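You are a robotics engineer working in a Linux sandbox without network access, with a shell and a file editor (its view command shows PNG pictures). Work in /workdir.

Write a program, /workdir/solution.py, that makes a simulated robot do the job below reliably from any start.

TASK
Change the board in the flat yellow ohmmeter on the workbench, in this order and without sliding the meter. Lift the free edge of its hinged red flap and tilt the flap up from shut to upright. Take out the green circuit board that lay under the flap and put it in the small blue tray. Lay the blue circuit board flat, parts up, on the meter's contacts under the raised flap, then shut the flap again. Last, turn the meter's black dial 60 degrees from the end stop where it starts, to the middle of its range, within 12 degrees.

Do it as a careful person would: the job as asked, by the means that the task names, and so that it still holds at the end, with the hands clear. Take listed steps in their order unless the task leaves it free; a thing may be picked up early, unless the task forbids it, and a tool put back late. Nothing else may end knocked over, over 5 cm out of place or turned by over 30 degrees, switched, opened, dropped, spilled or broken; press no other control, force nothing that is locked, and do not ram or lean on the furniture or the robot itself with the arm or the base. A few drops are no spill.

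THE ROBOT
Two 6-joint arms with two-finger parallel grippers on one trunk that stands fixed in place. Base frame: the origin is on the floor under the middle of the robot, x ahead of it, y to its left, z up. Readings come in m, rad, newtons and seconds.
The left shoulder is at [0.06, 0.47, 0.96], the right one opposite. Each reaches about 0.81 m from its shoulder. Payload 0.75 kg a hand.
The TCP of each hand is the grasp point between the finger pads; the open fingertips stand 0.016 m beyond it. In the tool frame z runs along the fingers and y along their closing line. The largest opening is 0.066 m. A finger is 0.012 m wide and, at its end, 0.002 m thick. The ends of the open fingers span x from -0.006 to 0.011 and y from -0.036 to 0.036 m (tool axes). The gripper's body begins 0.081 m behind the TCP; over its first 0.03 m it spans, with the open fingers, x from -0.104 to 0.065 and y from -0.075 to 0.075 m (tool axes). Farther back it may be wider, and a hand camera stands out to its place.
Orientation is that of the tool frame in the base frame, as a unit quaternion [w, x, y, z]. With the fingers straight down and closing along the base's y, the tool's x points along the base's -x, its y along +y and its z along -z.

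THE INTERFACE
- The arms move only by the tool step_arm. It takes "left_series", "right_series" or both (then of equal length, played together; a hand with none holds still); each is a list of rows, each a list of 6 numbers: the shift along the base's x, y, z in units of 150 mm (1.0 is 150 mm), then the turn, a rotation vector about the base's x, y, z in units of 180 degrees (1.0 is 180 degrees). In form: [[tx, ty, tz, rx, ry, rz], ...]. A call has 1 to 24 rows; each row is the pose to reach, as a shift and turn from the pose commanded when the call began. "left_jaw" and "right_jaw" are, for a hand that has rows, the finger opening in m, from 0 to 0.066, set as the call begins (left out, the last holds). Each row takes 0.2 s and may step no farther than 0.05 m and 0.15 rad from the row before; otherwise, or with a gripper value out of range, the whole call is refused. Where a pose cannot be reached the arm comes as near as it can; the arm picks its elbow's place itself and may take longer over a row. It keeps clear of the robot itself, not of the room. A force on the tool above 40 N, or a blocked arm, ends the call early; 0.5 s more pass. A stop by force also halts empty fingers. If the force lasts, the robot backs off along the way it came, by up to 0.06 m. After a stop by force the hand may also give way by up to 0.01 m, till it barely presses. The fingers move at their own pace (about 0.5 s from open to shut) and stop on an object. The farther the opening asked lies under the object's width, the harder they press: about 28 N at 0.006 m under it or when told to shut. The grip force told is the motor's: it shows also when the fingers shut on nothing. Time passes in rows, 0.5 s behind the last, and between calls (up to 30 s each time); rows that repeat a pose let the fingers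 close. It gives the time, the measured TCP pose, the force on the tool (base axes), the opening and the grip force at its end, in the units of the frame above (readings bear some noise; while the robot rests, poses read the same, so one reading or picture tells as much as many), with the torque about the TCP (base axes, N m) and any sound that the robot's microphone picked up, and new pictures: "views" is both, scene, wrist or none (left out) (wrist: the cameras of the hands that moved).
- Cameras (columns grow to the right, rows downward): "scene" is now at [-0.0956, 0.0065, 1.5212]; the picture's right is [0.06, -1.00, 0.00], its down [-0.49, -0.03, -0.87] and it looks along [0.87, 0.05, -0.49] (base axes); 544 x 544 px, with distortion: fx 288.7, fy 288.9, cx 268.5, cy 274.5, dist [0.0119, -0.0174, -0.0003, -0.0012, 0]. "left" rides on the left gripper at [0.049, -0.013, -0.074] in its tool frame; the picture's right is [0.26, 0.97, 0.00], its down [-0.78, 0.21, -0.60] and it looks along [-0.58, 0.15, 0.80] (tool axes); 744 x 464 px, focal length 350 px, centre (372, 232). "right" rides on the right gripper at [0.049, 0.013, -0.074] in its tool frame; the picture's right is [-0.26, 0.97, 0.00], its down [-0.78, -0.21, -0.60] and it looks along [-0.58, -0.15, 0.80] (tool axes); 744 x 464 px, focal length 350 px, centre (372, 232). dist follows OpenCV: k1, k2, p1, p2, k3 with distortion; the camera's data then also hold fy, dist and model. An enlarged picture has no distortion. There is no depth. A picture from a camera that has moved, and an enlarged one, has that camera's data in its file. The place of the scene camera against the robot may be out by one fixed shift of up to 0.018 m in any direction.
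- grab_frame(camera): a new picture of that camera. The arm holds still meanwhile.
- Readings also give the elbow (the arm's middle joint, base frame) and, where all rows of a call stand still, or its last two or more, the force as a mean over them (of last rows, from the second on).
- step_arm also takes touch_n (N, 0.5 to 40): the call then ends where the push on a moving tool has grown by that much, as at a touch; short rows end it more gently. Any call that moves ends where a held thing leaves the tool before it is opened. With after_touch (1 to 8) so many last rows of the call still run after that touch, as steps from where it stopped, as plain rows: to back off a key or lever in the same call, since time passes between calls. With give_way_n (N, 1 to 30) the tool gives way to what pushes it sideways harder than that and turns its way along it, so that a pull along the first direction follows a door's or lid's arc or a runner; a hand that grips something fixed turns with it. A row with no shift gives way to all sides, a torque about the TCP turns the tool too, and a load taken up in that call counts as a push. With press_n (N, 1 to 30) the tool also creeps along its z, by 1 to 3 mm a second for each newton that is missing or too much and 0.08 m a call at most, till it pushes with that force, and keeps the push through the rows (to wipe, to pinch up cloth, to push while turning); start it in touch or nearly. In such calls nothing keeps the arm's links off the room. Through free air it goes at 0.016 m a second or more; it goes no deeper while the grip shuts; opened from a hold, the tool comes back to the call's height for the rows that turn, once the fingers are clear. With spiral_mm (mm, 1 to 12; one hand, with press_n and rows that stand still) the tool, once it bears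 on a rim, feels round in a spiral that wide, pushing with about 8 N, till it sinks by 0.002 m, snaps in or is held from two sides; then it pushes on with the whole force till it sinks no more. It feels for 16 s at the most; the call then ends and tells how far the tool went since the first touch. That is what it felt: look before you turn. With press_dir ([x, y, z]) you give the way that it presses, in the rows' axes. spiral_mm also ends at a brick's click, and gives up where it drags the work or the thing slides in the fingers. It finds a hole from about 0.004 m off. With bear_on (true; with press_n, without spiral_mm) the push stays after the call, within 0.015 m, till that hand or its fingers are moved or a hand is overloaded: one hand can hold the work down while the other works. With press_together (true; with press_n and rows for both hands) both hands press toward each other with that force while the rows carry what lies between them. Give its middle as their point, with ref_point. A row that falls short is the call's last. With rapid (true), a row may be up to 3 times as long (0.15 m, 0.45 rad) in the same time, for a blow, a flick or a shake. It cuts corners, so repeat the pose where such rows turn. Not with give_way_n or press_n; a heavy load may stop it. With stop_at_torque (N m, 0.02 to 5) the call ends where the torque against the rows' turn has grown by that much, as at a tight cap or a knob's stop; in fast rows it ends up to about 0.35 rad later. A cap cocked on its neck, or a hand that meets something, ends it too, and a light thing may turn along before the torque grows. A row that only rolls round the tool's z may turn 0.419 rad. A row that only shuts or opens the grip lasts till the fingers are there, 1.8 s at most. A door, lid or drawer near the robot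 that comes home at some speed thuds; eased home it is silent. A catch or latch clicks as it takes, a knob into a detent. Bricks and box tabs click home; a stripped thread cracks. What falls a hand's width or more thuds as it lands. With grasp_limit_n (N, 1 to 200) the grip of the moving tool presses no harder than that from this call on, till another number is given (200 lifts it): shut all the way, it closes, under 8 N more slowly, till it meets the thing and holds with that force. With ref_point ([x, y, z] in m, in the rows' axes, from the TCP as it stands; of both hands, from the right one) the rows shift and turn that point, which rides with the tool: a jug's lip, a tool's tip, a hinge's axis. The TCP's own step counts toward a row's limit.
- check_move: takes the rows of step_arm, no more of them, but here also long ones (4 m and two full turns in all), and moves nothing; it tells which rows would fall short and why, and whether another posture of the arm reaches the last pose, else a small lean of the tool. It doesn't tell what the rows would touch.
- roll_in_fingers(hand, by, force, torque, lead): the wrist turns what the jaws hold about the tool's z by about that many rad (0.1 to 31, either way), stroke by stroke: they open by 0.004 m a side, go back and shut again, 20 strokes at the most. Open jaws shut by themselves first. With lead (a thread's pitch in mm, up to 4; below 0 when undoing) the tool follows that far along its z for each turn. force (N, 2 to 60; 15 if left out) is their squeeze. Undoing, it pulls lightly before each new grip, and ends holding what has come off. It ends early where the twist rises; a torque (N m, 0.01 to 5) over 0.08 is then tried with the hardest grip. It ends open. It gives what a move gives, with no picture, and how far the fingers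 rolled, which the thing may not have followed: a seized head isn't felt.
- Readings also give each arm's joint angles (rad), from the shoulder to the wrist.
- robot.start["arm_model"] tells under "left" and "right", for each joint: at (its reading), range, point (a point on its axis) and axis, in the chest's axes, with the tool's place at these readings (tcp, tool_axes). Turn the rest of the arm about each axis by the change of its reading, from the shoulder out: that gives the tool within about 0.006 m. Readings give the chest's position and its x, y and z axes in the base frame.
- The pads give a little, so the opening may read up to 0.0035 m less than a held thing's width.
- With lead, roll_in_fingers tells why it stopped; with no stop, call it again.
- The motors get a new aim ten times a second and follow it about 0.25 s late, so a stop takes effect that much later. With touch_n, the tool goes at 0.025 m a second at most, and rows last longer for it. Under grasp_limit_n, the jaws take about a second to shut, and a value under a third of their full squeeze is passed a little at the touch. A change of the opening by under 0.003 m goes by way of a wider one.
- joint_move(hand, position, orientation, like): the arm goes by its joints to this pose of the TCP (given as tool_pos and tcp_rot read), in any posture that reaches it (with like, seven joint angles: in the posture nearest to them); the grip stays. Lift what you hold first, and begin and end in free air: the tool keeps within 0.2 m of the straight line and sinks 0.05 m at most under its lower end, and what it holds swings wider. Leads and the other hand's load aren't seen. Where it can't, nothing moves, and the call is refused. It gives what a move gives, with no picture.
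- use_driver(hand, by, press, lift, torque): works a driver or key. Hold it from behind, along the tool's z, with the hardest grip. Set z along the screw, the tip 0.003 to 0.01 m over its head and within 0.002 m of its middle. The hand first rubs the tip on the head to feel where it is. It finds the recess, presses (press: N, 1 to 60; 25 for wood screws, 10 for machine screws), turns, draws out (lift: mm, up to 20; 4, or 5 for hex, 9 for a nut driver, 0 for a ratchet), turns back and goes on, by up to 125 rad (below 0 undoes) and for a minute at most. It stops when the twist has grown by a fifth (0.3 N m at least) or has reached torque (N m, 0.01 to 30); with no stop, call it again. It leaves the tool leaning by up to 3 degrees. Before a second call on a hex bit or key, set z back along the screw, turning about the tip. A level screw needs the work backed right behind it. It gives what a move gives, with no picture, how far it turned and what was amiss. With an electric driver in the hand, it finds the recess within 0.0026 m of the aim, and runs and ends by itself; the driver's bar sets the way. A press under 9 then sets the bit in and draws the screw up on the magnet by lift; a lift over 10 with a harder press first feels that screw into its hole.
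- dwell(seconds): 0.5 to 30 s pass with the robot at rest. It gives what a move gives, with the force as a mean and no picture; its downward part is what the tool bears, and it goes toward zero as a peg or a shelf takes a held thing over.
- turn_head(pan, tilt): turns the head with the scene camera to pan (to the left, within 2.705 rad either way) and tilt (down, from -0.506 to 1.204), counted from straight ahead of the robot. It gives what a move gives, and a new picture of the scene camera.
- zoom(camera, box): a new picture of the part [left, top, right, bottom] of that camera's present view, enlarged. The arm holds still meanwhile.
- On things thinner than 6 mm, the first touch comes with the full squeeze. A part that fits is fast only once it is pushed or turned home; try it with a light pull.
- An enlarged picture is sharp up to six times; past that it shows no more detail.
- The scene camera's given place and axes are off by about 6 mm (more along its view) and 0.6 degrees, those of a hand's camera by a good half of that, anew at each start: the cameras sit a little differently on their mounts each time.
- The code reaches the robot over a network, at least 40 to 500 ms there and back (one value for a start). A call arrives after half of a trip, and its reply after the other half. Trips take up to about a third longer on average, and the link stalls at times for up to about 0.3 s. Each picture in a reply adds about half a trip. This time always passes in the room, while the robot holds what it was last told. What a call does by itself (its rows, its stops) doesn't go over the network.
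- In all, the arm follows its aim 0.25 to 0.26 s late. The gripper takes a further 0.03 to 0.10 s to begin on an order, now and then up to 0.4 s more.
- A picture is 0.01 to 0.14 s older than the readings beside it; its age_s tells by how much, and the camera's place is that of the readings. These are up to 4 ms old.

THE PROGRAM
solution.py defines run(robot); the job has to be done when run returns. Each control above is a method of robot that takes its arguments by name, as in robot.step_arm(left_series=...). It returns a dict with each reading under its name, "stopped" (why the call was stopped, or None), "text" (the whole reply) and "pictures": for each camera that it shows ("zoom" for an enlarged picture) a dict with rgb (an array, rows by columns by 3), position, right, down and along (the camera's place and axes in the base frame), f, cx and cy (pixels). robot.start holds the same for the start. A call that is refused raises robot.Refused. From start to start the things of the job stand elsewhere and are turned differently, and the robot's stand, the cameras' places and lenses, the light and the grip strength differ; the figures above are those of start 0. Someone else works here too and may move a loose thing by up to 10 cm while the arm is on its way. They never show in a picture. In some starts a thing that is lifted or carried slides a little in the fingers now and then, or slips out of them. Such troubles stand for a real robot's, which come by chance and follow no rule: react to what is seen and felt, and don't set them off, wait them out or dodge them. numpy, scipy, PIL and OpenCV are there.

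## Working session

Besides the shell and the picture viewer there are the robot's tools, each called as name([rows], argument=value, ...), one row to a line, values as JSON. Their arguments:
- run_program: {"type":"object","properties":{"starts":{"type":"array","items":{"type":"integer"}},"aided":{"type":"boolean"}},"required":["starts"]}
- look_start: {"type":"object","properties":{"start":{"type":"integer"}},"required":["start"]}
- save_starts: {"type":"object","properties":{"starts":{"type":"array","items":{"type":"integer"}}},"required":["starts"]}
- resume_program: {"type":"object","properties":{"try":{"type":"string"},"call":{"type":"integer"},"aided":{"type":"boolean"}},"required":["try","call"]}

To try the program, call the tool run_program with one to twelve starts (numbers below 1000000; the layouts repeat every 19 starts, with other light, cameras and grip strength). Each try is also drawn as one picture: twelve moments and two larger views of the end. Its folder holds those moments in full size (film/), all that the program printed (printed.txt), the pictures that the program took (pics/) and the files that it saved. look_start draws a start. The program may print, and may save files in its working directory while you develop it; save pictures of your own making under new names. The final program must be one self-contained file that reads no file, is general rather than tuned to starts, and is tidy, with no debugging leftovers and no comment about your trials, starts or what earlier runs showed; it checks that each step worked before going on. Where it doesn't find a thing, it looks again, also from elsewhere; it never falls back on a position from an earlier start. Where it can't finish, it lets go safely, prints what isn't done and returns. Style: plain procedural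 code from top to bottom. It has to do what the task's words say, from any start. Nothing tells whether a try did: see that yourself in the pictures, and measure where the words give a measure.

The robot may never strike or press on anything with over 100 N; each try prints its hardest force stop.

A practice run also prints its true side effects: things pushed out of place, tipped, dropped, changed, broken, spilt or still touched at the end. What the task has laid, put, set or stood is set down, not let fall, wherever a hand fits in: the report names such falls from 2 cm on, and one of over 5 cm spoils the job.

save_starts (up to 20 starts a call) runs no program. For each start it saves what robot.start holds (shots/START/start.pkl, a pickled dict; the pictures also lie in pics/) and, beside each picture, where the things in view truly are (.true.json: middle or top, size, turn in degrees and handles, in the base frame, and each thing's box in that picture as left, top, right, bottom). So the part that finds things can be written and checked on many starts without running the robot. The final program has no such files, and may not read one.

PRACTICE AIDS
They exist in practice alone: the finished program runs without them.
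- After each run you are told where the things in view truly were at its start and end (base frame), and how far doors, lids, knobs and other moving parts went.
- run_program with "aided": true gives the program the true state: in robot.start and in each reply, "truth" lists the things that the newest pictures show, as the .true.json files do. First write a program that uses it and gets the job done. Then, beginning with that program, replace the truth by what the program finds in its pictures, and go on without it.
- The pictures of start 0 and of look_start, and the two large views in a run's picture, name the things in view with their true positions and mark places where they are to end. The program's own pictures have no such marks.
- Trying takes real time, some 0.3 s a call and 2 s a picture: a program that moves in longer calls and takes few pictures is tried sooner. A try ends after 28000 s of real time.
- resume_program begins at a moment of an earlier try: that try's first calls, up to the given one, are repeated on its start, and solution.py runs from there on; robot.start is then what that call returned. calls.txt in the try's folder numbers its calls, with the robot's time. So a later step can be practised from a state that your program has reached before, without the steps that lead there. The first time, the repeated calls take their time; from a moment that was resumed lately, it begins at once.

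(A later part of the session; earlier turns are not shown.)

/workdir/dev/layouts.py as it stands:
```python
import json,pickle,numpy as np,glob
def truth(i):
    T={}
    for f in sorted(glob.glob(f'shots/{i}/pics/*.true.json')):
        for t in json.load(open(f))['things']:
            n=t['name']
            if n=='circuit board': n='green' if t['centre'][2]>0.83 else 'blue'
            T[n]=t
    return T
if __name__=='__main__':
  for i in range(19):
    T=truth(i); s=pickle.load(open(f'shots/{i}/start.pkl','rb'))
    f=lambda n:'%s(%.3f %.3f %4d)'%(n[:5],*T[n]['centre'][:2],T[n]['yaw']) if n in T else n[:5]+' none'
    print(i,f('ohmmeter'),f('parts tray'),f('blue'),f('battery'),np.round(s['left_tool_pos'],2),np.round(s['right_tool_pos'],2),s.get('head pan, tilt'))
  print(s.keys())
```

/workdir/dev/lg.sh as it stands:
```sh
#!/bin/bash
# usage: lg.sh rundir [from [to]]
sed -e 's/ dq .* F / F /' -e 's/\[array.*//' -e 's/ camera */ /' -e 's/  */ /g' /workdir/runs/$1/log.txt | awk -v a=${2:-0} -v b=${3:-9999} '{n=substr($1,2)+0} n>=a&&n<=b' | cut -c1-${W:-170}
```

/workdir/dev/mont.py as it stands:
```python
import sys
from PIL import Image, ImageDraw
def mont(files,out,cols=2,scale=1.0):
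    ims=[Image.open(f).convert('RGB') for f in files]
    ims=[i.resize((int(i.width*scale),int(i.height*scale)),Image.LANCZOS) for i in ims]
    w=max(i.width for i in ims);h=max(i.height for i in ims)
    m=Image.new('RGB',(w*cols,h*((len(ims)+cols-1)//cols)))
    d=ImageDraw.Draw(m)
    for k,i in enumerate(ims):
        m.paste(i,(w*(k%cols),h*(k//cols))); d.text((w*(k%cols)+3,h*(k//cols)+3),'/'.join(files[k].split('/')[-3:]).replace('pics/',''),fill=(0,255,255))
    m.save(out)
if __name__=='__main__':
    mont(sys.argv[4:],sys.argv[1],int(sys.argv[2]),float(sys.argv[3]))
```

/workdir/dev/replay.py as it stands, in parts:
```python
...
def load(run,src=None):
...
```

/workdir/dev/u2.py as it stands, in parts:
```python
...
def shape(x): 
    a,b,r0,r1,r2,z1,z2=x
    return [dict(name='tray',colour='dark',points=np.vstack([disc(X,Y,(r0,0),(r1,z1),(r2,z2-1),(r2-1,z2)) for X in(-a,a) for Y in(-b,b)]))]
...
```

```bash
cd /workdir && python3 dev/layouts.py; dev/lg.sh 011_start1 | tail -60
```

```text
0 ohmme(0.608 -0.038  -90) parts(0.661 0.140 -165) blue(0.690 -0.218  134) batte(0.590 -0.258  180) [0.28 0.07 1.07] [ 0.3  -0.18  1.11] [0.058, 0.51]
1 ohmme(0.372 0.559  -45) parts(0.183 0.733   48) blue(0.579 0.518  -72) batte(0.515 0.390 -135) [0.29 0.38 1.16] [ 0.4  -0.47  1.04] [0.949, 0.873]
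2 ohmme(0.608 -0.013  -90) parts(0.664 0.188 -152) blue(0.696 -0.166  -24) batte none [0.28 0.09 1.07] [ 0.25 -0.66  1.12] [0.194, 0.691]
3 ohmme(0.608 -0.085  -90) parts(0.624 0.131  136) blue(0.725 -0.237  168) batte(0.590 -0.305 -180) [0.28 0.08 1.07] [ 0.34 -0.25  1.11] [0.084, 0.637]
4 ohmme(0.608 0.010  -90) parts(0.686 0.218  162) blue(0.700 -0.150   83) batte(0.590 -0.210 -180) [0.27 0.1  1.07] [ 0.26 -0.12  1.07] [-0.096, 0.562]
5 ohmme(0.608 -0.024  -90) parts(0.646 0.190  -76) blue(0.698 -0.229   12) batte(0.590 -0.244 -180) [0.28 0.09 1.07] [ 0.31 -0.18  1.07] [-0.061, 0.686]
6 ohmme(0.608 -0.061  -90) parts(0.659 0.231   52) blue(0.686 -0.233 -115) batte(0.590 -0.281 -180) [0.28 0.07 1.09] [ 0.3  -0.18  1.11] [-0.052, 0.822]
7 ohmme none parts(0.588 0.208   90) blue(0.579 -0.165    3) batte(0.590 -0.215  180) [0.28 0.09 1.11] [ 0.26 -0.12  1.09] [-0.059, 0.785]
8 ohmme none parts(0.614 0.212   24) blue(0.592 -0.279  173) batte none [0.29 0.04 1.07] [ 0.28 -0.76  1.06] [0.052, 0.574]
9 ohmme(0.608 -0.092  -90) parts(0.600 0.095 -171) blue(0.610 -0.243  118) batte(0.590 -0.312  180) [0.28 0.07 1.07] [ 0.33 -0.26  1.08] [0.117, 0.667]
10 ohmme(0.608 -0.055  -90) parts(0.641 0.141  -93) blue(0.664 -0.273  104) batte(0.590 -0.275 -180) [0.28 0.06 1.07] [ 0.35 -0.23  1.08] [-0.258, 0.571]
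11 ohmme none parts(0.604 0.200   59) blue(0.675 -0.249  108) batte none [0.27 0.09 1.09] [ 0.3  -0.75  1.06] [-0.031, 0.648]
12 ohmme(0.635 -0.110  -90) parts(0.612 0.220 -177) blue(0.696 -0.276  103) batte(0.617 -0.330 -180) [0.28 0.07 1.07] [ 0.3  -0.18  1.07] [-0.072, 0.572]
13 ohmme none parts(0.615 0.114  173) blue(0.635 -0.271    1) batte none [0.28 0.06 1.07] [ 0.3  -0.19  1.11] [-0.265, 0.656]
14 ohmme(0.608 -0.079  -90) parts(0.596 0.098   93) blue(0.652 -0.236    0) batte(0.590 -0.299  180) [0.28 0.08 1.07] [ 0.34 -0.24  1.1 ] [-0.082, 0.632]
15 ohmme(0.608 -0.135  -90) parts(0.677 0.149 -174) blue(0.725 -0.268  -86) batte(0.590 -0.354 -180) [0.29 0.05 1.07] [ 0.33 -0.26  1.12] [-0.049, 0.866]
16 ohmme(0.608 -0.093  -90) parts(0.615 0.086   20) blue(0.680 -0.289  170) batte(0.590 -0.313  180) [0.29 0.05 1.07] [ 0.31 -0.18  1.11] [-0.171, 0.773]
17 ohmme(0.608 -0.062  -90) parts(0.659 0.113  -90) blue(0.691 -0.209   13) batte(0.590 -0.281  180) [0.28 0.09 1.07] [ 0.31 -0.17  1.08] [-0.161, 0.824]
18 ohmme(0.668 -0.110  -90) parts(0.685 0.185   25) blue(0.642 -0.261  103) batte none [0.29 0.04 1.09] [ 0.31 -0.17  1.07] [-0.143, 0.546]
dict_keys(['stopped', 'text', 'clock', 'left_tool_pos', 'left_tcp_rot', 'left_contact_force', 'left_moment', 'left_opening', 'left_grasp_force', 'left_joint angles', 'left_elbow', 'right_tool_pos', 'right_tcp_rot', 'right_contact_force', 'right_moment', 'right_opening', 'right_grasp_force', 'right_joint angles', 'right_elbow', 'chest position', 'chest axes', 'head pan, tilt', 'pictures', 'arm_model'])
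[37] sight green left share 0.86 surprise 0.4 [ 3.3 12.5 -9. 0.3 -0.1 0.2]
[39] sight tray scene share 0.46 surprise 0.5 [-0.2 -1.6 -2.5 0.3 0. -0.4]
[39] sight tray left share 0.77 surprise 1.2 [ 2.3 -5.1 -0.1 -4.8 1.4 -0.5]
[40] move left at [184.9 764.2 829. ] miss [-2.2 -1.2 0.2] F [2.2, 3.0, 5.5] open 0.0063
[41] move left at [185.8 766. 823.1] miss [-1.2 0.7 1.4] F [-7.5, -11.7, 6.8] open 0.0063
[43] move left at [205.9 786.8 866.4] miss [-0.8 1.6 2.2] F [-2.3, -1.4, -8.6] open 0.0216
[44] sight meter left share 0.55 surprise 1.9 [ 0.1 2. 8.7 1.5 -2.3 1.7]
[44] sight green left share 0.72 surprise 1.5 [-7.4 -4.7 -2.1 0.8 3.6 0.6]
[44] meter@bench [374 560 797] y44 t0 tray@bench [184 736 796] y47 t0 green@tray [182 739 800] y54 t0 blue@bench [581 519 797] y107 t0
[44] SNAP step2
[44] state blue bench
[46] STOP left stopped in row 5 (left hand): the force on the tool passed its limit at 40 N (the readings are from after the stop); the commanded pose is now the measured
left_tool_pos: [0.3758, 0.7568, 0.8457]
left_tcp_rot: [-0.183, -0.54, 0.815, -0.103]
left_contact_force: [1.5, 1.1, 1.1]
left_moment: [-0.12, 0.18, -0.07]
left_opening: 0.0656
left_grasp_force: 0.1
left_joint angles: [-0.796, 0.672, 0.0, 1.346, 0.122, 1.531, 0.342]
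left_elbow: [0.2264, 
[49] move left at [383.7 776.9 879.3] miss [-0.8 1.3 1.2] F [-14.7, -17.1, -1.3] open 0.0656
[50] sight blue scene share 0.87 surprise 0.4 [ 1.6 -1.1 0.4 0. -0.1 -0.3]
[50] state blue bench
[51] STOP left stopped in row 9 (left hand): the force on the tool passed its limit at 40 N (the readings are from after the stop); the commanded pose is now the measured
left_tool_pos: [0.4114, 0.7563, 0.8697]
left_tcp_rot: [-0.103, -0.235, 0.95, -0.177]
left_contact_force: [-6.7, -8.2, -0.2]
left_moment: [0.76, -0.76, -0.23]
left_opening: 0.0656
left_grasp_force: 0.1
left_joint angles: [-0.771, 0.696, 0.0, 1.213, 0.199, 1.597, -0.318]
left_elbow: [0.23
[54] STOP left stopped in row 6 (left hand): the force on the tool passed its limit at 40 N (the readings are from after the stop); the commanded pose is now the measured
left_tool_pos: [0.4069, 0.769, 0.8862]
left_tcp_rot: [-0.115, -0.221, 0.953, -0.175]
left_contact_force: [8.9, 12.6, 4.3]
left_moment: [-0.13, -0.08, -0.15]
left_opening: 0.0656
left_grasp_force: 0.0
left_joint angles: [-0.787, 0.716, 0.0, 1.122, 0.173, 1.689, -0.344]
left_elbow: [0.232
[57] STOP left stopped in row 5 (left hand): the force on the tool passed its limit at 40 N (the readings are from after the stop); the commanded pose is now the measured
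left_tool_pos: [0.4043, 0.7821, 0.9021]
left_tcp_rot: [-0.12, -0.207, 0.955, -0.177]
left_contact_force: [0.9, 1.4, -0.7]
left_moment: [0.13, -0.16, 0.04]
left_opening: 0.0656
left_grasp_force: 0.0
left_joint angles: [-0.803, 0.74, 0.0, 1.025, 0.161, 1.778, -0.377]
left_elbow: [0.2287, 
[59] STOP left stopped in row 5 (left hand): the force on the tool passed its limit at 40 N (the readings are from after the stop); the commanded pose is now the measured
left_tool_pos: [0.3891, 0.7497, 0.9442]
left_tcp_rot: [-0.139, -0.251, 0.947, -0.144]
left_contact_force: [-17.9, -14.6, -5.4]
left_moment: [-0.05, 0.2, 0.26]
left_opening: 0.0656
left_grasp_force: 0.0
left_joint angles: [-0.759, 0.564, 0.0, 1.185, 0.12, 1.777, -0.239]
left_elbow: [0.21
[62] move left at [398.5 767.6 978.8] miss [-0.6 -0.7 0.6] F [-17.7, -17.6, -6.0] open 0.0656
```

```bash
cd /workdir && dev/lg.sh 011_start15
```

```text
[12] move left at [519.4 178.1 995.6] miss [ 0.3 -2.6 0.6] F [-15.1, 9.4, -2.9] open 0.0662
[13] sight left left share 0.84 surprise 2.7 [ 0.8 -3.7 1.2 4.1 -2.3 -6.2]
[14] move left at [ 281.6 494.3 1118.3] miss [-1.9 1.7 1.7] F [9.7, -1.6, 5.1] open 0.0662
[15] move right at [ 452.7 47.5 1038.2] miss [ 0.7 -0.1 -1. ] F [-13.5, -18.9, -5.6] open 0.0662
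[16] sight right right share 0.85 surprise 0.9 [-2.5 -0.9 -0.3 -1.6 1.4 1.2]
[18] move right at [ 279.4 -512.8 1117.5] miss [-0.8 1.7 0.9] F [11.5, -0.2, 6.9] open 0.0662
[20] move right at [ 520. -251.2 996.6] miss [ 2.1 -0.4 1.9] F [-16.2, -7.3, -3.4] open 0.0662
[21] sight right right share 0.90 surprise 0.3 [ 0. 0.3 0.5 -0. 0. -0.1]
[22] move right at [ 528.2 -265.7 995.4] miss [-0.8 -0.4 0.6] F [-18.7, -6.0, -5.2] open 0.0662
[23] sight right right share 0.86 surprise 0.1 [-0.1 0.1 -0.2 0. 0. -0. ]
[25] move right at [ 280. -515.4 1118.2] miss [-0.3 -0.9 1.7] F [11.9, -0.3, 7.4] open 0.0662
[26] sight meter scene share 0.80 surprise 3.0 [ 0.3 -2.4 340.8 16.4 5.6 -5.2]
[30] sight tray scene share 0.82 surprise 2.1 [ -0.3 -7.7 91.3 -16.4 -4.1 3.5]
[35] sight blue scene share 0.59 surprise 1.5 [-213.3 86.3 -3. 0. 0. 0.2]
[38] move left at [546.3 101.1 903.3] miss [-0. -1.2 0.3] F [-15.1, 12.5, 0.3] open 0.0662
[39] sight left left share 0.81 surprise 0.3 [ 0.4 -0.9 0.3 0. -0. -0.1]
[39] sight blue left share 0.67 surprise 0.2 [ 6.4 -4.5 -12.6 0.2 2.5 -4.2]
[39] meter@bench [ 595 -131 793] y0 t0 tray@bench [664 150 793] y5 t0 green@meter [ 594 -181 827] y-90 t0 blue@bench [697 174 796] y94 t0
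[39] SNAP step0
[40] sight meter scene share 0.76 surprise 0.8 [ 0.7 1.3 -0.2 1.5 -0.4 -1.3]
[40] flap share 0.83 angle 0.0
[41] move left at [ 284. 460.7 1117.6] miss [-0.6 -1.3 1.1] F [8.5, -2.2, 6.2] open 0.0662
[42] move right at [ 553.8 -249. 886.1] miss [ 2.2 -1.8 0.5] F [-12.9, -2.7, 5.3] open 0.0662
[43] sight right right share 0.86 surprise 0.3 [-0. 0.1 -0.1 -0. 0. 0.1]
[43] sight meter right share 0.63 surprise 2.9 [-59. -66. 102.1 -1.4 9.8 -2. ]
[44] move right at [ 564.1 -227. 879.1] miss [-1.9 1. -1.3] F [-15.0, -3.9, 4.5] open 0.0281
[45] sight meter right share 0.63 surprise 1.4 [ 2.1 2.1 4.3 0.4 -0.7 0.3]
[46] move right at [ 571.8 -214.5 874.4] miss [ 0.3 -0.2 -0.1] F [-13.8, -4.8, 5.3] open 0.0281
[47] move right at [ 579.8 -191.9 866.2] miss [0.2 0.3 0.3] F [-13.0, -3.8, 4.8] open 0.0281
[49] move right at [ 655.6 -191.7 931.8] miss [-1.3 0.5 -2.2] F [-22.4, -3.1, 3.1] open 0.0243
[50] move right at [ 651.7 -193.2 930.7] miss [-0.4 -1. -3.9] F [22.1, 4.5, -6.3] open 0.0402
[51] move right at [ 632.6 -245.9 950.7] miss [-0.2 -0.7 -4.5] F [21.8, 3.0, -6.7] open 0.0402
[52] sight meter scene share 0.75 surprise 0.6 [ 0.2 1.8 -0.7 0.1 0. -0.3]
[52] flap share 0.85 angle 94.0
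[52] meter@bench [ 603 -130 794] y0 t0 tray@bench [667 153 794] y5 t0 green@meter [ 602 -180 828] y-90 t0 blue@bench [697 174 797] y94 t0
[52] SNAP step1
[52] state green meter
[54] move right at [ 587.9 -215.4 890.1] miss [-0.1 -0.5 -1.2] F [-14.3, -9.3, 1.7] open 0.0658
[55] sight right right share 0.86 surprise 0.2 [-0.1 -0. 0.3 0. 0. -0.1]
[55] sight meter right share 0.70 surprise 1.6 [-8.4 29.5 18.6 -9.8 -0.6 -8.9]
[55] sight green right share 0.72 surprise 0.8 [-0.2 -0.2 10.9 0.5 0.9 -0.4]
[56] move right at [ 607.8 -208.8 866.6] miss [-0.8 0.5 0.7] F [-16.3, -7.7, 3.1] open 0.022
[57] sight meter right share 0.64 surprise 2.2 [ 1.7 -4.6 4.1 0.3 0.7 1.8]
[57] sight green right share 0.71 surprise 1.5 [ 2.8 -3.8 -4.1 -0.2 0.4 0.4]
[58] move right at [ 618.6 -206.7 851. ] miss [ 1.4 -0.8 -0.1] F [-17.0, -8.7, 2.9] open 0.022
[60] move right at [ 618.6 -206.5 861.2] miss [-0.5 0.8 -1.8] F [0.1, 0.9, -10.0] open 0.0065
[60] state green right
[61] sight meter right share 0.53 surprise 0.6 [-1.8 -0.3 2. 0. -0.4 0.1]
[61] sight green right share 0.70 surprise 1.0 [-19. 4.9 -1. 1.4 1.2 -0.9]
[62] move right at [607.3 -30.5 873.9] miss [-2.1 -0.7 -2.6] F [-0.8, -1.7, 5.2] open 0.0065
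[63] sight meter right share 0.81 surprise 0.7 [-1. -1.6 0.1 -0.8 -0.3 -0.2]
[63] sight green right share 0.57 surprise 1.1 [ 8.2 -22.1 6.3 0.3 -1.2 0.8]
[63] sight green right share 0.71 surprise 3.4 [ -8.7 -6.1 164.5 3.1 -5.7 1.3]
[64] sight green scene share 0.30 surprise 3.0 [ 0.1 -4.8 1.3 -2. -0.6 -0.2]
[65] move left at [559.1 52.7 893.4] miss [2.1 0.4 0.6] F [-8.1, 6.4, 5.5] open 0.0662
[66] sight meter right share 0.84 surprise 2.0 [-0.6 0.5 1.8 0.1 -0.4 -1. ]
[66] sight green right share 0.72 surprise 0.3 [ 2.3 -6.9 2. 0.2 -0.2 -0. ]
[67] sight left left share 0.82 surprise 0.3 [ 0.4 -0.6 0.4 0.1 0. -0.1]
[67] sight meter left share 0.28 surprise 2.3 [ 13.6 -34.1 -26.4 6.6 -12.3 -1.7]
[67] sight green left share 0.75 surprise 3.3 [60.7 27.2 -1. 5.7 2.2 1.3]
[68] move left at [568.3 26.9 866.6] miss [-1.1 1.1 -2.2] F [-12.5, 9.5, 5.4] open 0.0662
[69] sight left left share 0.83 surprise 0.4 [ 1.3 -0.6 0.6 0. 0. -0. ]
[69] sight meter left share 0.27 surprise 1.2 [2.4 3. 6. 1.5 0.7 0.3]
[69] sight green left share 0.66 surprise 1.4 [ 7.7 1.1 1.7 -0.1 0.9 -0.1]
[70] move left at [579.5 7.7 853.1] miss [ 0.1 -0.1 -0.7] F [-12.5, 10.1, 6.9] open 0.0662
[73] move right at [573.7 -54.3 919. ] miss [ 1.8 -0.7 4.9] F [21.3, 17.8, -2.3] open 0.0215
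[73] state green left
[74] sight meter left share 0.55 surprise 1.0 [ 3.5 -4.4 -0.4 -0.5 -0.1 -0.8]
[74] sight green left share 0.60 surprise 0.5 [ -6.9 3.5 -13.6 -0.6 0.3 0.7]
[74] sight green left share 0.60 surprise 2.4 [ -9.5 139.5 -8.9 -0.8 0.3 -1.3]
[75] sight green scene share 0.36 surprise 3.7 [ 1.8 -7.4 12.5 0.3 -2.1 -1.9]
[77] move left at [647.2 149.7 852.6] miss [-0.3 1.7 -1.1] F [-0.6, -1.9, 5.3] open 0.0489
[78] sight meter left share 0.00 surprise 0.0 [0. 0. 0. 0. 0. 0.]
[78] sight green left share 0.63 surprise 0.8 [-0. 8.2 4.4 -1.4 0.1 0. ]
[80] sight tray scene share 0.00 surprise 0.0 [0. 0. 0. 0. 0. 0.]
[80] sight tray left share 0.43 surprise 1.9 [8.2 6.8 5.4 3.9 1.2 0.3]
[82] move left at [644.9 149.2 924.6] miss [-1.7 -0.7 -4.5] F [0.9, -1.1, -8.4] open 0.0489
[83] move right at [ 271.5 -542.9 1119.1] miss [-0.7 1.1 2.5] F [11.6, -1.0, 5.9] open 0.0657
[85] sight tray scene share 0.65 surprise 1.6 [ -0.1 -1.1 104.1 -10.6 -3.1 0.4]
[85] state green left
[86] sight meter left share 0.00 surprise 0.0 [0. 0. 0. 0. 0. 0.]
[86] sight green left share 0.57 surprise 1.0 [ 2.8 19.5 4.5 -1. 0.3 1. ]
[86] sight green left share 0.58 surprise 0.8 [-6.1 27.6 4. -1.2 0.3 0.9]
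[87] sight green scene share 0.00 surprise 0.0 [0. 0. 0. 0. 0. 0.]
[88] move left at [653. 147.7 852.9] miss [ 0.8 -0.2 -0.2] F [2.3, -2.4, 3.6] open 0.0489
[89] sight meter left share 0.00 surprise 0.0 [0. 0. 0. 0. 0. 0.]
[89] sight green left share 0.65 surprise 0.7 [ -3.2 -15.6 -6.8 -0.3 -0.3 -0.7]
[91] sight tray scene share 0.46 surprise 0.8 [-0.2 -0.2 1.6 -0.1 -0.4 -0. ]
[91] sight tray left share 0.77 surprise 2.1 [ 5.9 -15.1 27.7 7.1 6. 6. ]
[92] move left at [652. 148.2 834.1] miss [-0.3 0.6 -0.2] F [-3.3, 0.7, 4.2] open 0.0489
[93] move left at [651.9 149.1 825. ] miss [-0.4 1.5 -2.2] F [-7.3, 5.3, 4.7] open 0.0489
[95] move left at [615. 144. 856.6] miss [ 0.4 0.1 -0.3] F [18.0, -14.1, -8.0] open 0.0556
[96] sight meter left share 0.00 surprise 0.0 [0. 0. 0. 0. 0. 0.]
[96] sight green left share 0.67 surprise 1.4 [-6.8 0.7 21.8 3.7 0.1 -0.7]
[96] meter@bench [ 606 -133 798] y0 t0 tray@bench [670 151 798] y6 t0 green@tray [674 151 801] y7 t0 blue@bench [686 173 801] y95 t0
[96] SNAP step2
[96] state blue bench
[98] move left at [583.6 138.5 883.1] miss [-0. -1.1 -0.2] F [15.7, -13.9, -6.4] open 0.0661
[99] move left at [ 282.8 460. 1117.7] miss [-1.8 -2.1 1.1] F [10.0, -2.6, 5.1] open 0.0661
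```

```bash
cd /workdir && ls runs/011_start15/pics | head -40; head -30 runs/011_start15/calls.txt | cut -c1-150; ls runs/011_start15/*.jpg | head -20
```

```text
000_left.json
000_left.png
000_right.json
000_right.png
000_scene.json
000_scene.png
001_scene.json
001_scene.png
004_scene.json
004_scene.png
005_zoom.json
005_zoom.png
006_zoom.json
006_zoom.png
008_zoom.json
008_zoom.png
009_zoom.json
009_zoom.png
011_zoom.json
011_zoom.png
013_zoom.json
013_zoom.png
015_zoom.json
015_zoom.png
018_left.json
018_left.png
022_right.json
022_right.png
024_zoom.json
024_zoom.png
027_zoom.json
027_zoom.png
030_right.json
030_right.png
032_right.json
032_right.png
033_zoom.json
033_zoom.png
036_zoom.json
036_zoom.png
1 1.4 s turn_head
2 3.7 s joint_move
3 5.6 s joint_move
4 5.8 s grab_frame
5 6.2 s zoom
6 13.3 s zoom
7 16.6 s zoom
8 20.1 s zoom
9 25.4 s zoom
10 55.7 s zoom
11 56.1 s zoom
12 76.6 s step_arm
13 77.5 s step_arm
14 111.7 s step_arm
15 117.1 s step_arm
16 118.0 s step_arm
17 140.8 s zoom
18 146.6 s step_arm
19 146.7 s zoom
20 150.6 s step_arm
21 151.5 s step_arm
22 154.1 s step_arm
23 155.0 s step_arm
24 163.0 s zoom
25 167.0 s step_arm
26 167.1 s zoom
27 171.2 s turn_head
28 171.4 s grab_frame
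29 171.8 s zoom
30 173.4 s zoom
runs/011_start15/o026_meter_s.jpg
runs/011_start15/o030_tray_s.jpg
runs/011_start15/o035_blue_s.jpg
runs/011_start15/o039_blue_l.jpg
runs/011_start15/o040_meter_s.jpg
runs/011_start15/o043_meter_r.jpg
runs/011_start15/o045_meter_r.jpg
runs/011_start15/o052_meter_s.jpg
runs/011_start15/o055_green_r.jpg
runs/011_start15/o055_meter_r.jpg
runs/011_start15/o057_green_r.jpg
runs/011_start15/o057_meter_r.jpg
runs/011_start15/o061_green_r.jpg
runs/011_start15/o061_meter_r.jpg
runs/011_start15/o063_green_r.jpg
runs/011_start15/o063_meter_r.jpg
runs/011_start15/o064_green_s.jpg
runs/011_start15/o066_green_r.jpg
runs/011_start15/o066_meter_r.jpg
runs/011_start15/o067_green_l.jpg
```

```bash
cd /workdir/runs/011_start15 && ls pics/*.png | sed -n 4,32p | xargs -n1 basename | tr '\n' ' '; python3 ../../dev/mont.py /tmp/a.png 4 0.6 pics/004_scene.png pics/005_zoom.png pics/006_zoom.png pics/008_zoom.png pics/009_zoom.png pics/011_zoom.png o026_meter_s.jpg o035_blue_s.jpg
```

```text
001_scene.png 004_scene.png 005_zoom.png 006_zoom.png 008_zoom.png 009_zoom.png 011_zoom.png 013_zoom.png 015_zoom.png 018_left.png 022_right.png 024_zoom.png 027_zoom.png 030_right.png 032_right.png 033_zoom.png 036_zoom.png 037_scene.png 038_scene.png 039_zoom.png 040_zoom.png 041_scene.png 042_zoom.png 043_zoom.png 044_zoom.png 045_zoom.png 046_zoom.png 048_zoom.png 051_left.png 
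```

View /tmp/a.png

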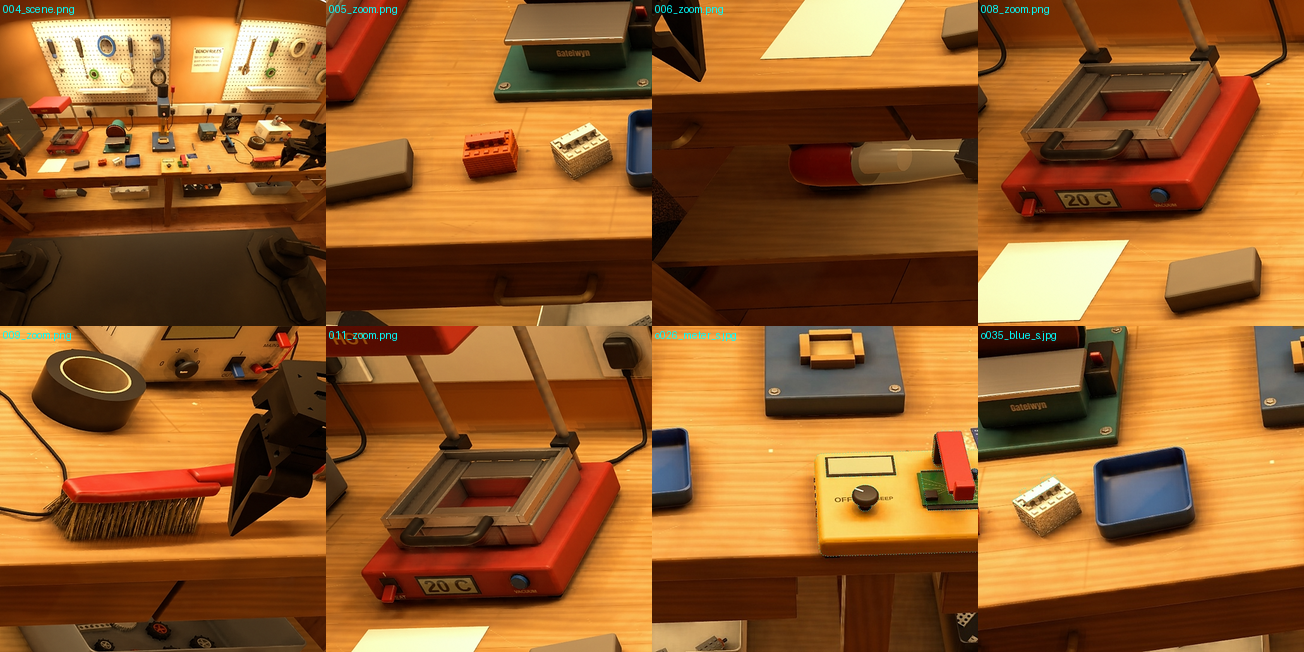

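```bash
cd /workdir/runs/011_start15 && python3 - <<'E'
import cv2,numpy as np
a=cv2.imread('pics/004_scene.png')[230:310,170:370]
b=cv2.imread('pics/041_scene.png')[230:320,170:370]
c=[cv2.resize(cv2.imread('pics/%s_zoom.png'%n),(400,400)) for n in('042','043','044')]
cv2.imwrite('/tmp/a.png',np.vstack([cv2.resize(a,None,fx=6,fy=6,interpolation=cv2.INTER_NEAREST),cv2.resize(b,None,fx=6,fy=6,interpolation=cv2.INTER_NEAREST),np.hstack(c)]))
E
ls /workdir/shots
```

```text
0
1
10
11
12
13
14
15
16
17
18
2
3
4
5
6
7
8
9
```

View /tmp/a.png

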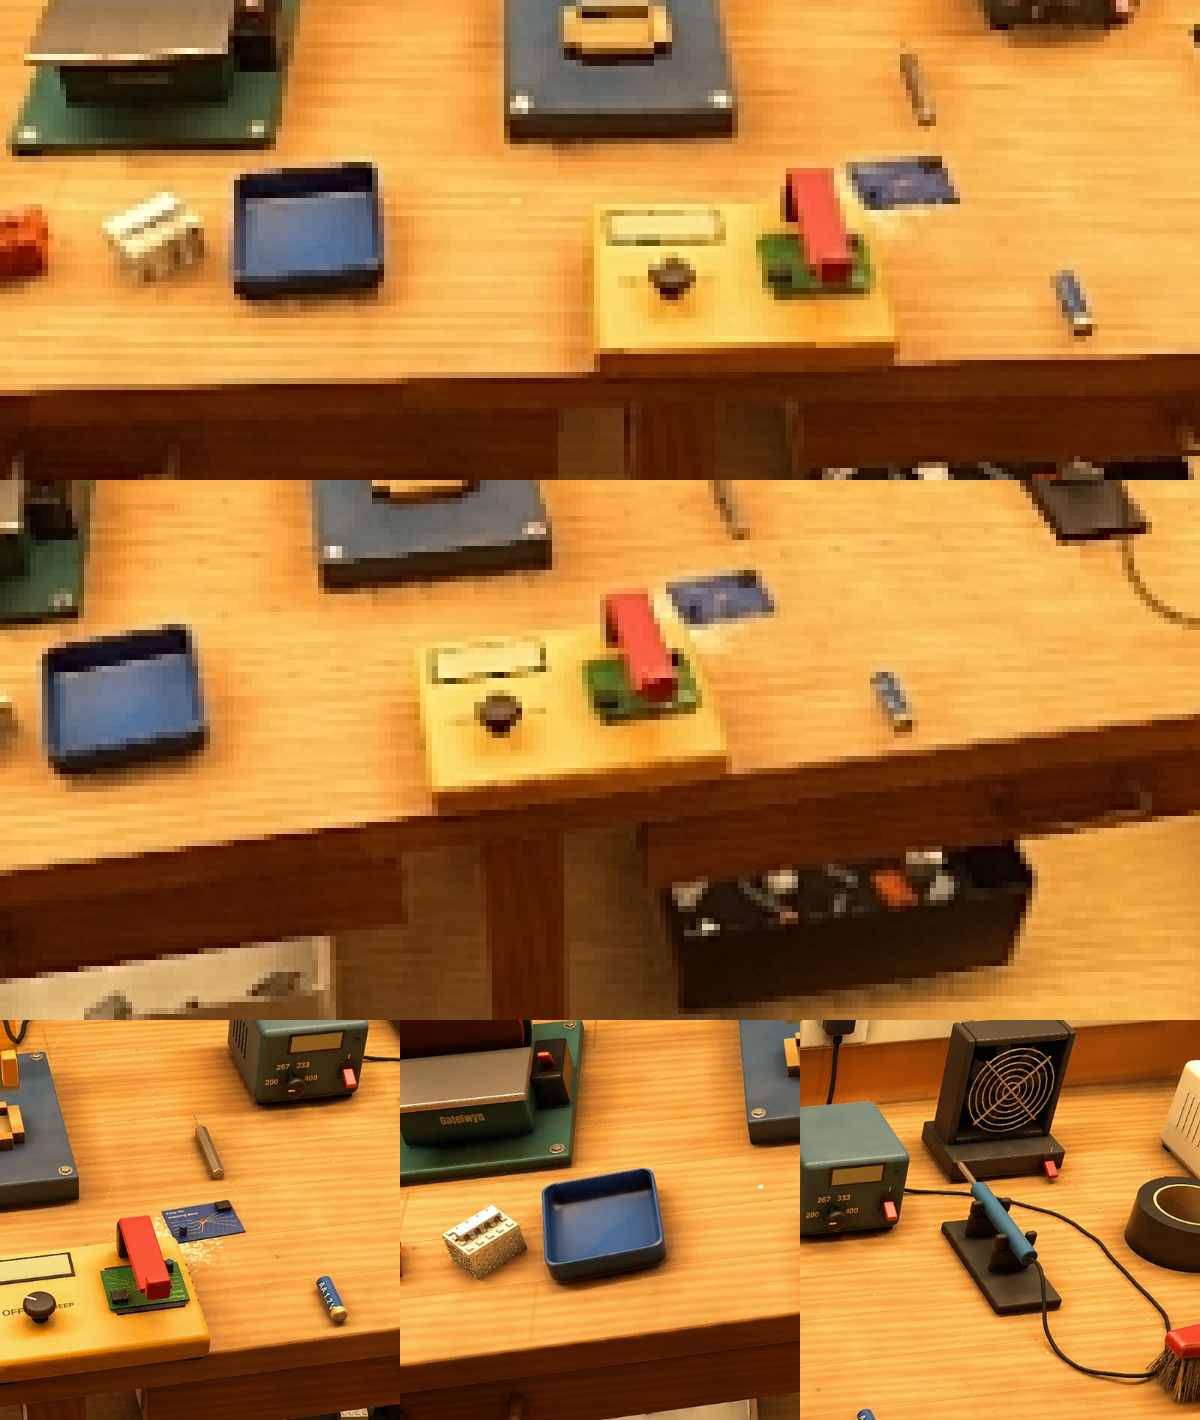

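save_starts(starts=[19,20,21,22,23,24,25,26,27,28,29,30,31,32,33,34,35,36,37,38])

```text
shots/19: start.pkl, pics/000_scene.true.json, pics/000_right.true.json, pics/000_left.true.json
shots/20: start.pkl, pics/000_scene.true.json, pics/000_right.true.json, pics/000_left.true.json
shots/21: start.pkl, pics/000_scene.true.json, pics/000_right.true.json, pics/000_left.true.json
shots/22: start.pkl, pics/000_scene.true.json, pics/000_right.true.json, pics/000_left.true.json
shots/23: start.pkl, pics/000_scene.true.json, pics/000_right.true.json, pics/000_left.true.json
shots/24: start.pkl, pics/000_scene.true.json, pics/000_right.true.json, pics/000_left.true.json
shots/25: start.pkl, pics/000_scene.true.json, pics/000_right.true.json, pics/000_left.true.json
shots/26: start.pkl, pics/000_scene.true.json, pics/000_right.true.json, pics/000_left.true.json
shots/27: start.pkl, pics/000_scene.true.json, pics/000_right.true.json, pics/000_left.true.json
shots/28: start.pkl, pics/000_scene.true.json, pics/000_right.true.json, pics/000_left.true.json
shots/29: start.pkl, pics/000_scene.true.json, pics/000_right.true.json, pics/000_left.true.json
shots/30: start.pkl, pics/000_scene.true.json, pics/000_right.true.json, pics/000_left.true.json
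shots/31: start.pkl, pics/000_scene.true.json, pics/000_right.true.json, pics/000_left.true.json
shots/32: start.pkl, pics/000_scene.true.json, pics/000_right.true.json, pics/000_left.true.json
shots/33: start.pkl, pics/000_scene.true.json, pics/000_right.true.json, pics/000_left.true.json
shots/34: start.pkl, pics/000_scene.true.json, pics/000_right.true.json, pics/000_left.true.json
shots/35: start.pkl, pics/000_scene.true.json, pics/000_right.true.json, pics/000_left.true.json
shots/36: start.pkl, pics/000_scene.true.json, pics/000_right.true.json, pics/000_left.true.json
shots/37: start.pkl, pics/000_scene.true.json, pics/000_right.true.json, pics/000_left.true.json
shots/38: start.pkl, pics/000_scene.true.json, pics/000_right.true.json, pics/000_left.true.json
```

```bash
cd /workdir && cat > dev/v1.py <<'E'
import sys; sys.path.insert(0,'dev'); from replay import load
import numpy as np,cv2
g,go,L=load('011_start15'); go(3)
pic=L[3][2]['pictures']['scene']; v=g['prepare'](pic,'scene')
ims=[pic['rgb'][...,::-1]]+[cv2.cvtColor((v['maps'][k]*255).astype(np.uint8),cv2.COLOR_GRAY2BGR) for k in('red','blue','green')]
print(g['blob_places']('meter',v))
pic=[l for l in L if l[0]=='zoom'][10][2]['pictures']['zoom']
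for i,l in enumerate(L[:40]): print(i+1,l[0],end='; ')
pic=L[31][2]['pictures']['zoom']; v=g['prepare'](pic,'scene')
ims2=[pic['rgb'][...,::-1]]+[cv2.cvtColor((v['maps'][k]*255).astype(np.uint8),cv2.COLOR_GRAY2BGR) for k in('red','blue','green')]
cv2.imwrite('/tmp/a.png',np.vstack([np.hstack([cv2.resize(i[150:400,150:400],(400,400)) for i in ims]),np.hstack([cv2.resize(i,(400,400)) for i in ims2])]))
E
python3 dev/v1.py
```

```text
[array([0.8, 0.6, 0.9]), array([0.4, 0.5, 0.9]), array([ 0.6, -0.7,  0.9]), array([0.9, 0.6, 0.9]), array([0.6, 0.3, 0.9])]
1 turn_head; 2 joint_move; 3 joint_move; 4 grab_frame; 5 zoom; 6 zoom; 7 zoom; 8 zoom; 9 zoom; 10 zoom; 11 zoom; 12 step_arm; 13 step_arm; 14 step_arm; 15 step_arm; 16 step_arm; 17 zoom; 18 step_arm; 19 zoom; 20 step_arm; 21 step_arm; 22 step_arm; 23 step_arm; 24 zoom; 25 step_arm; 26 zoom; 27 turn_head; 28 grab_frame; 29 zoom; 30 zoom; 31 grab_frame; 32 zoom; 33 zoom; 34 zoom; 35 zoom; 36 zoom; 37 zoom; 38 step_arm; 39 step_arm; 40 zoom; 
```

View /tmp/a.png

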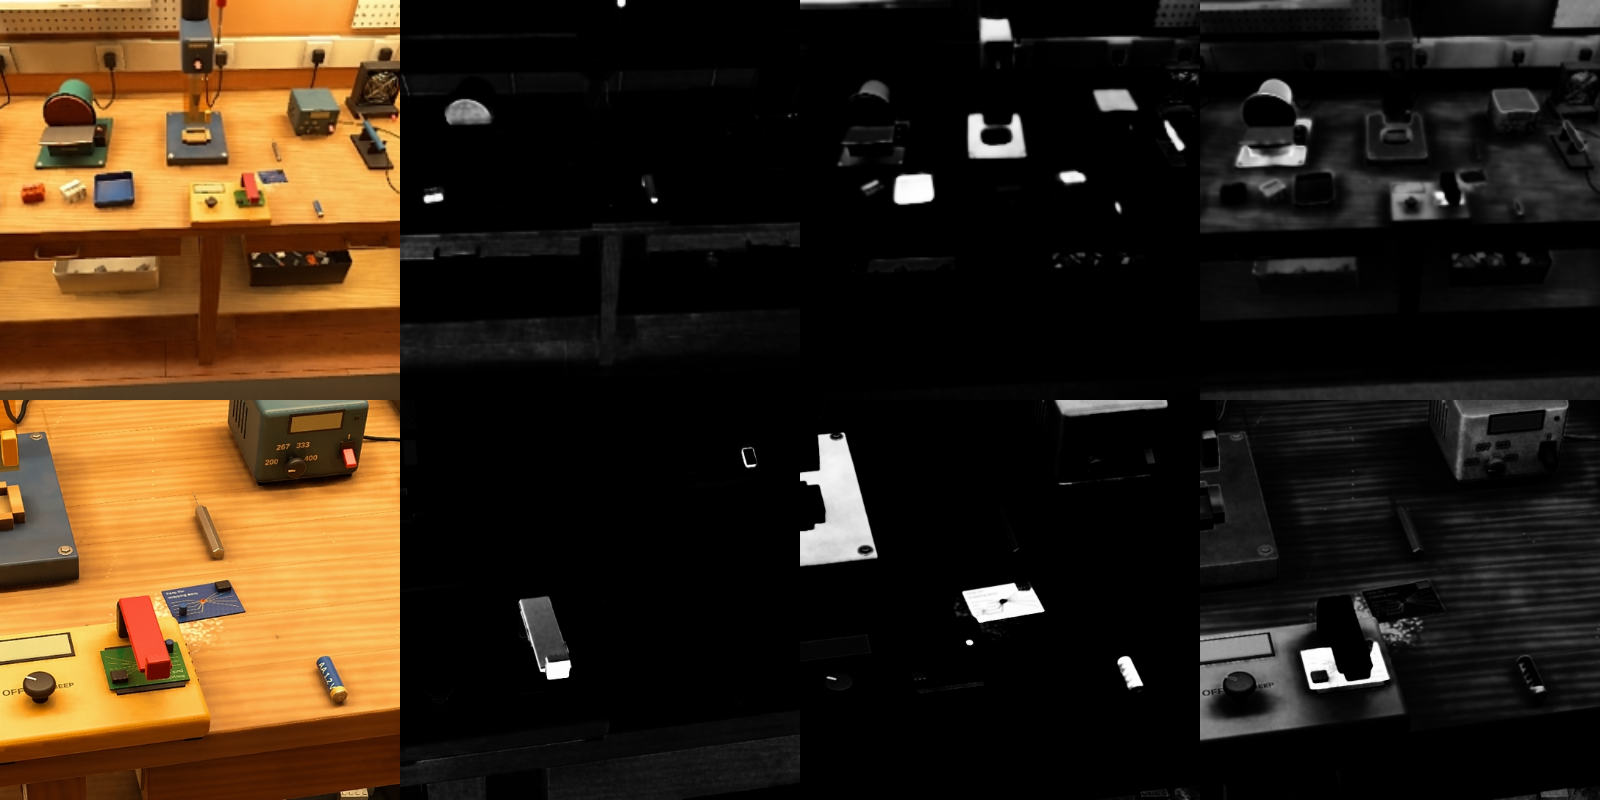

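```bash
cd /workdir && cat > dev/v1.py <<'E'
import sys; sys.path.insert(0,'dev'); from replay import load
import numpy as np,cv2
g,go,L=load('011_start15'); go(31)
pic=L[31][2]['pictures']['zoom']; v=g['prepare'](pic,'scene')
print(np.array(g['blob_places']('blue',v))*1000, g['locate']('meter')[:3,3]*1000,g['locate']('bench')[:3,3]*1000)
ff=g['fine_fit']; cc=g['chip_contrast']
def f2(*a):
    r=ff(*a); print('fit',round(r[0],2),r[1]*1000); return r
def c2(*a):
    r=cc(*a); print('chip',r); return r
g['fine_fit']=f2; g['chip_contrast']=c2
print(g['spot']('blue',v))
E
python3 dev/v1.py; python3 - <<'E'
import sys; sys.path.insert(0,'/workdir/dev'); import os; os.chdir('/workdir')
from layouts import truth
for a,b in((0,19),(15,34),(1,20)):
    print({k:(v['centre'],v['yaw']) for k,v in truth(a).items()}); print({k:(v['centre'],v['yaw']) for k,v in truth(b).items()})
E
```

```text
[[ 706.5 -263.7  795.7]
 [ 588.1 -353.4  795.7]] [ 595.  -131.4  793.8] [ -0.    0.  793.7]
fit 0.72 [  -4.1    2.2 -111.8    2.8    3.1   -0.9]
fit 0.83 [   4.7   -2.1 -115.9   -2.8   -2.8   -0.8]
fit 0.74 [ -4.9   0.4 235.2   1.6   3.7  -0.8]
fit 0.86 [  5.8  -0.3 231.5  -1.6  -3.5  -0.7]
chip 0.1866425
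fit 0.17 [  3.7   1.4 -11.7 -10.2  17.3  -2.1]
fit 0.16 [ -3.2  -0.3 -10.6  10.9 -17.4  -1.9]
fit 0.11 [  3.3   2.4 194.2 -12.9  13.7  -2.2]
fit 0.07 [  2.7  -0.3  12.4 -13.8  10.8  -1.5]
chip 0.1502201
FalseTraceback (most recent call last):
  File "<stdin>", line 4, in <module>
KeyError: 'yaw'
```

```bash
cd /workdir && python3 - <<'E'
import cv2,numpy as np
a=cv2.imread('runs/011_start15/pics/042_zoom.png'); print(a.shape)
s=a.shape[0]/400
c=a[int(170*s):int(240*s),int(140*s):int(260*s)]
cv2.imwrite('/tmp/a.png',cv2.resize(c,None,fx=1000/c.shape[1],fy=1000/c.shape[1],interpolation=cv2.INTER_CUBIC))
import sys; sys.path.insert(0,'/workdir/dev')
from layouts import truth
for a,b in((0,19),(15,34),(1,20)):
    print({k:(v['centre'],v.get('yaw')) for k,v in truth(a).items()}); print({k:(v['centre'],v.get('yaw')) for k,v in truth(b).items()})
E
```

```text
(544, 544, 3)
{'ohmmeter clamp': ([0.6, -0.088, 0.871], None), 'green': ([0.608, -0.088, 0.84], 90.0), 'parts tray': ([0.661, 0.14, 0.812], -165.0), 'blue': ([0.69, -0.218, 0.806], 134.0), 'ohmmeter range dial': ([0.586, 0.007, 0.846], None), 'battery': ([0.59, -0.258, 0.807], 180.0), 'ohmmeter': ([0.608, -0.038, 0.833], -90.0)}
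{'ohmmeter clamp': ([0.6, -0.088, 0.871], None), 'green': ([0.608, -0.088, 0.84], 90.0), 'parts tray': ([0.661, 0.14, 0.812], -165.0), 'blue': ([0.69, -0.218, 0.806], 134.0), 'ohmmeter range dial': ([0.586, 0.007, 0.846], None), 'battery': ([0.59, -0.258, 0.807], 180.0), 'ohmmeter': ([0.608, -0.038, 0.833], -90.0)}
{'ohmmeter clamp': ([0.6, -0.185, 0.871], None), 'green': ([0.608, -0.185, 0.84], 90.0), 'parts tray': ([0.677, 0.149, 0.812], -174.0), 'blue': ([0.725, -0.268, 0.806], -86.0), 'ohmmeter range dial': ([0.586, -0.09, 0.846], None), 'battery': ([0.59, -0.354, 0.807], -180.0), 'ohmmeter': ([0.608, -0.135, 0.833], -90.0)}
{'ohmmeter clamp': ([0.6, -0.185, 0.871], None), 'green': ([0.608, -0.185, 0.84], 90.0), 'parts tray': ([0.677, 0.149, 0.812], -174.0), 'blue': ([0.725, -0.268, 0.806], -86.0), 'ohmmeter range dial': ([0.586, -0.09, 0.846], None)}Traceback (most recent call last):
  File "<stdin>", line 9, in <module>
KeyError: 'centre'
```

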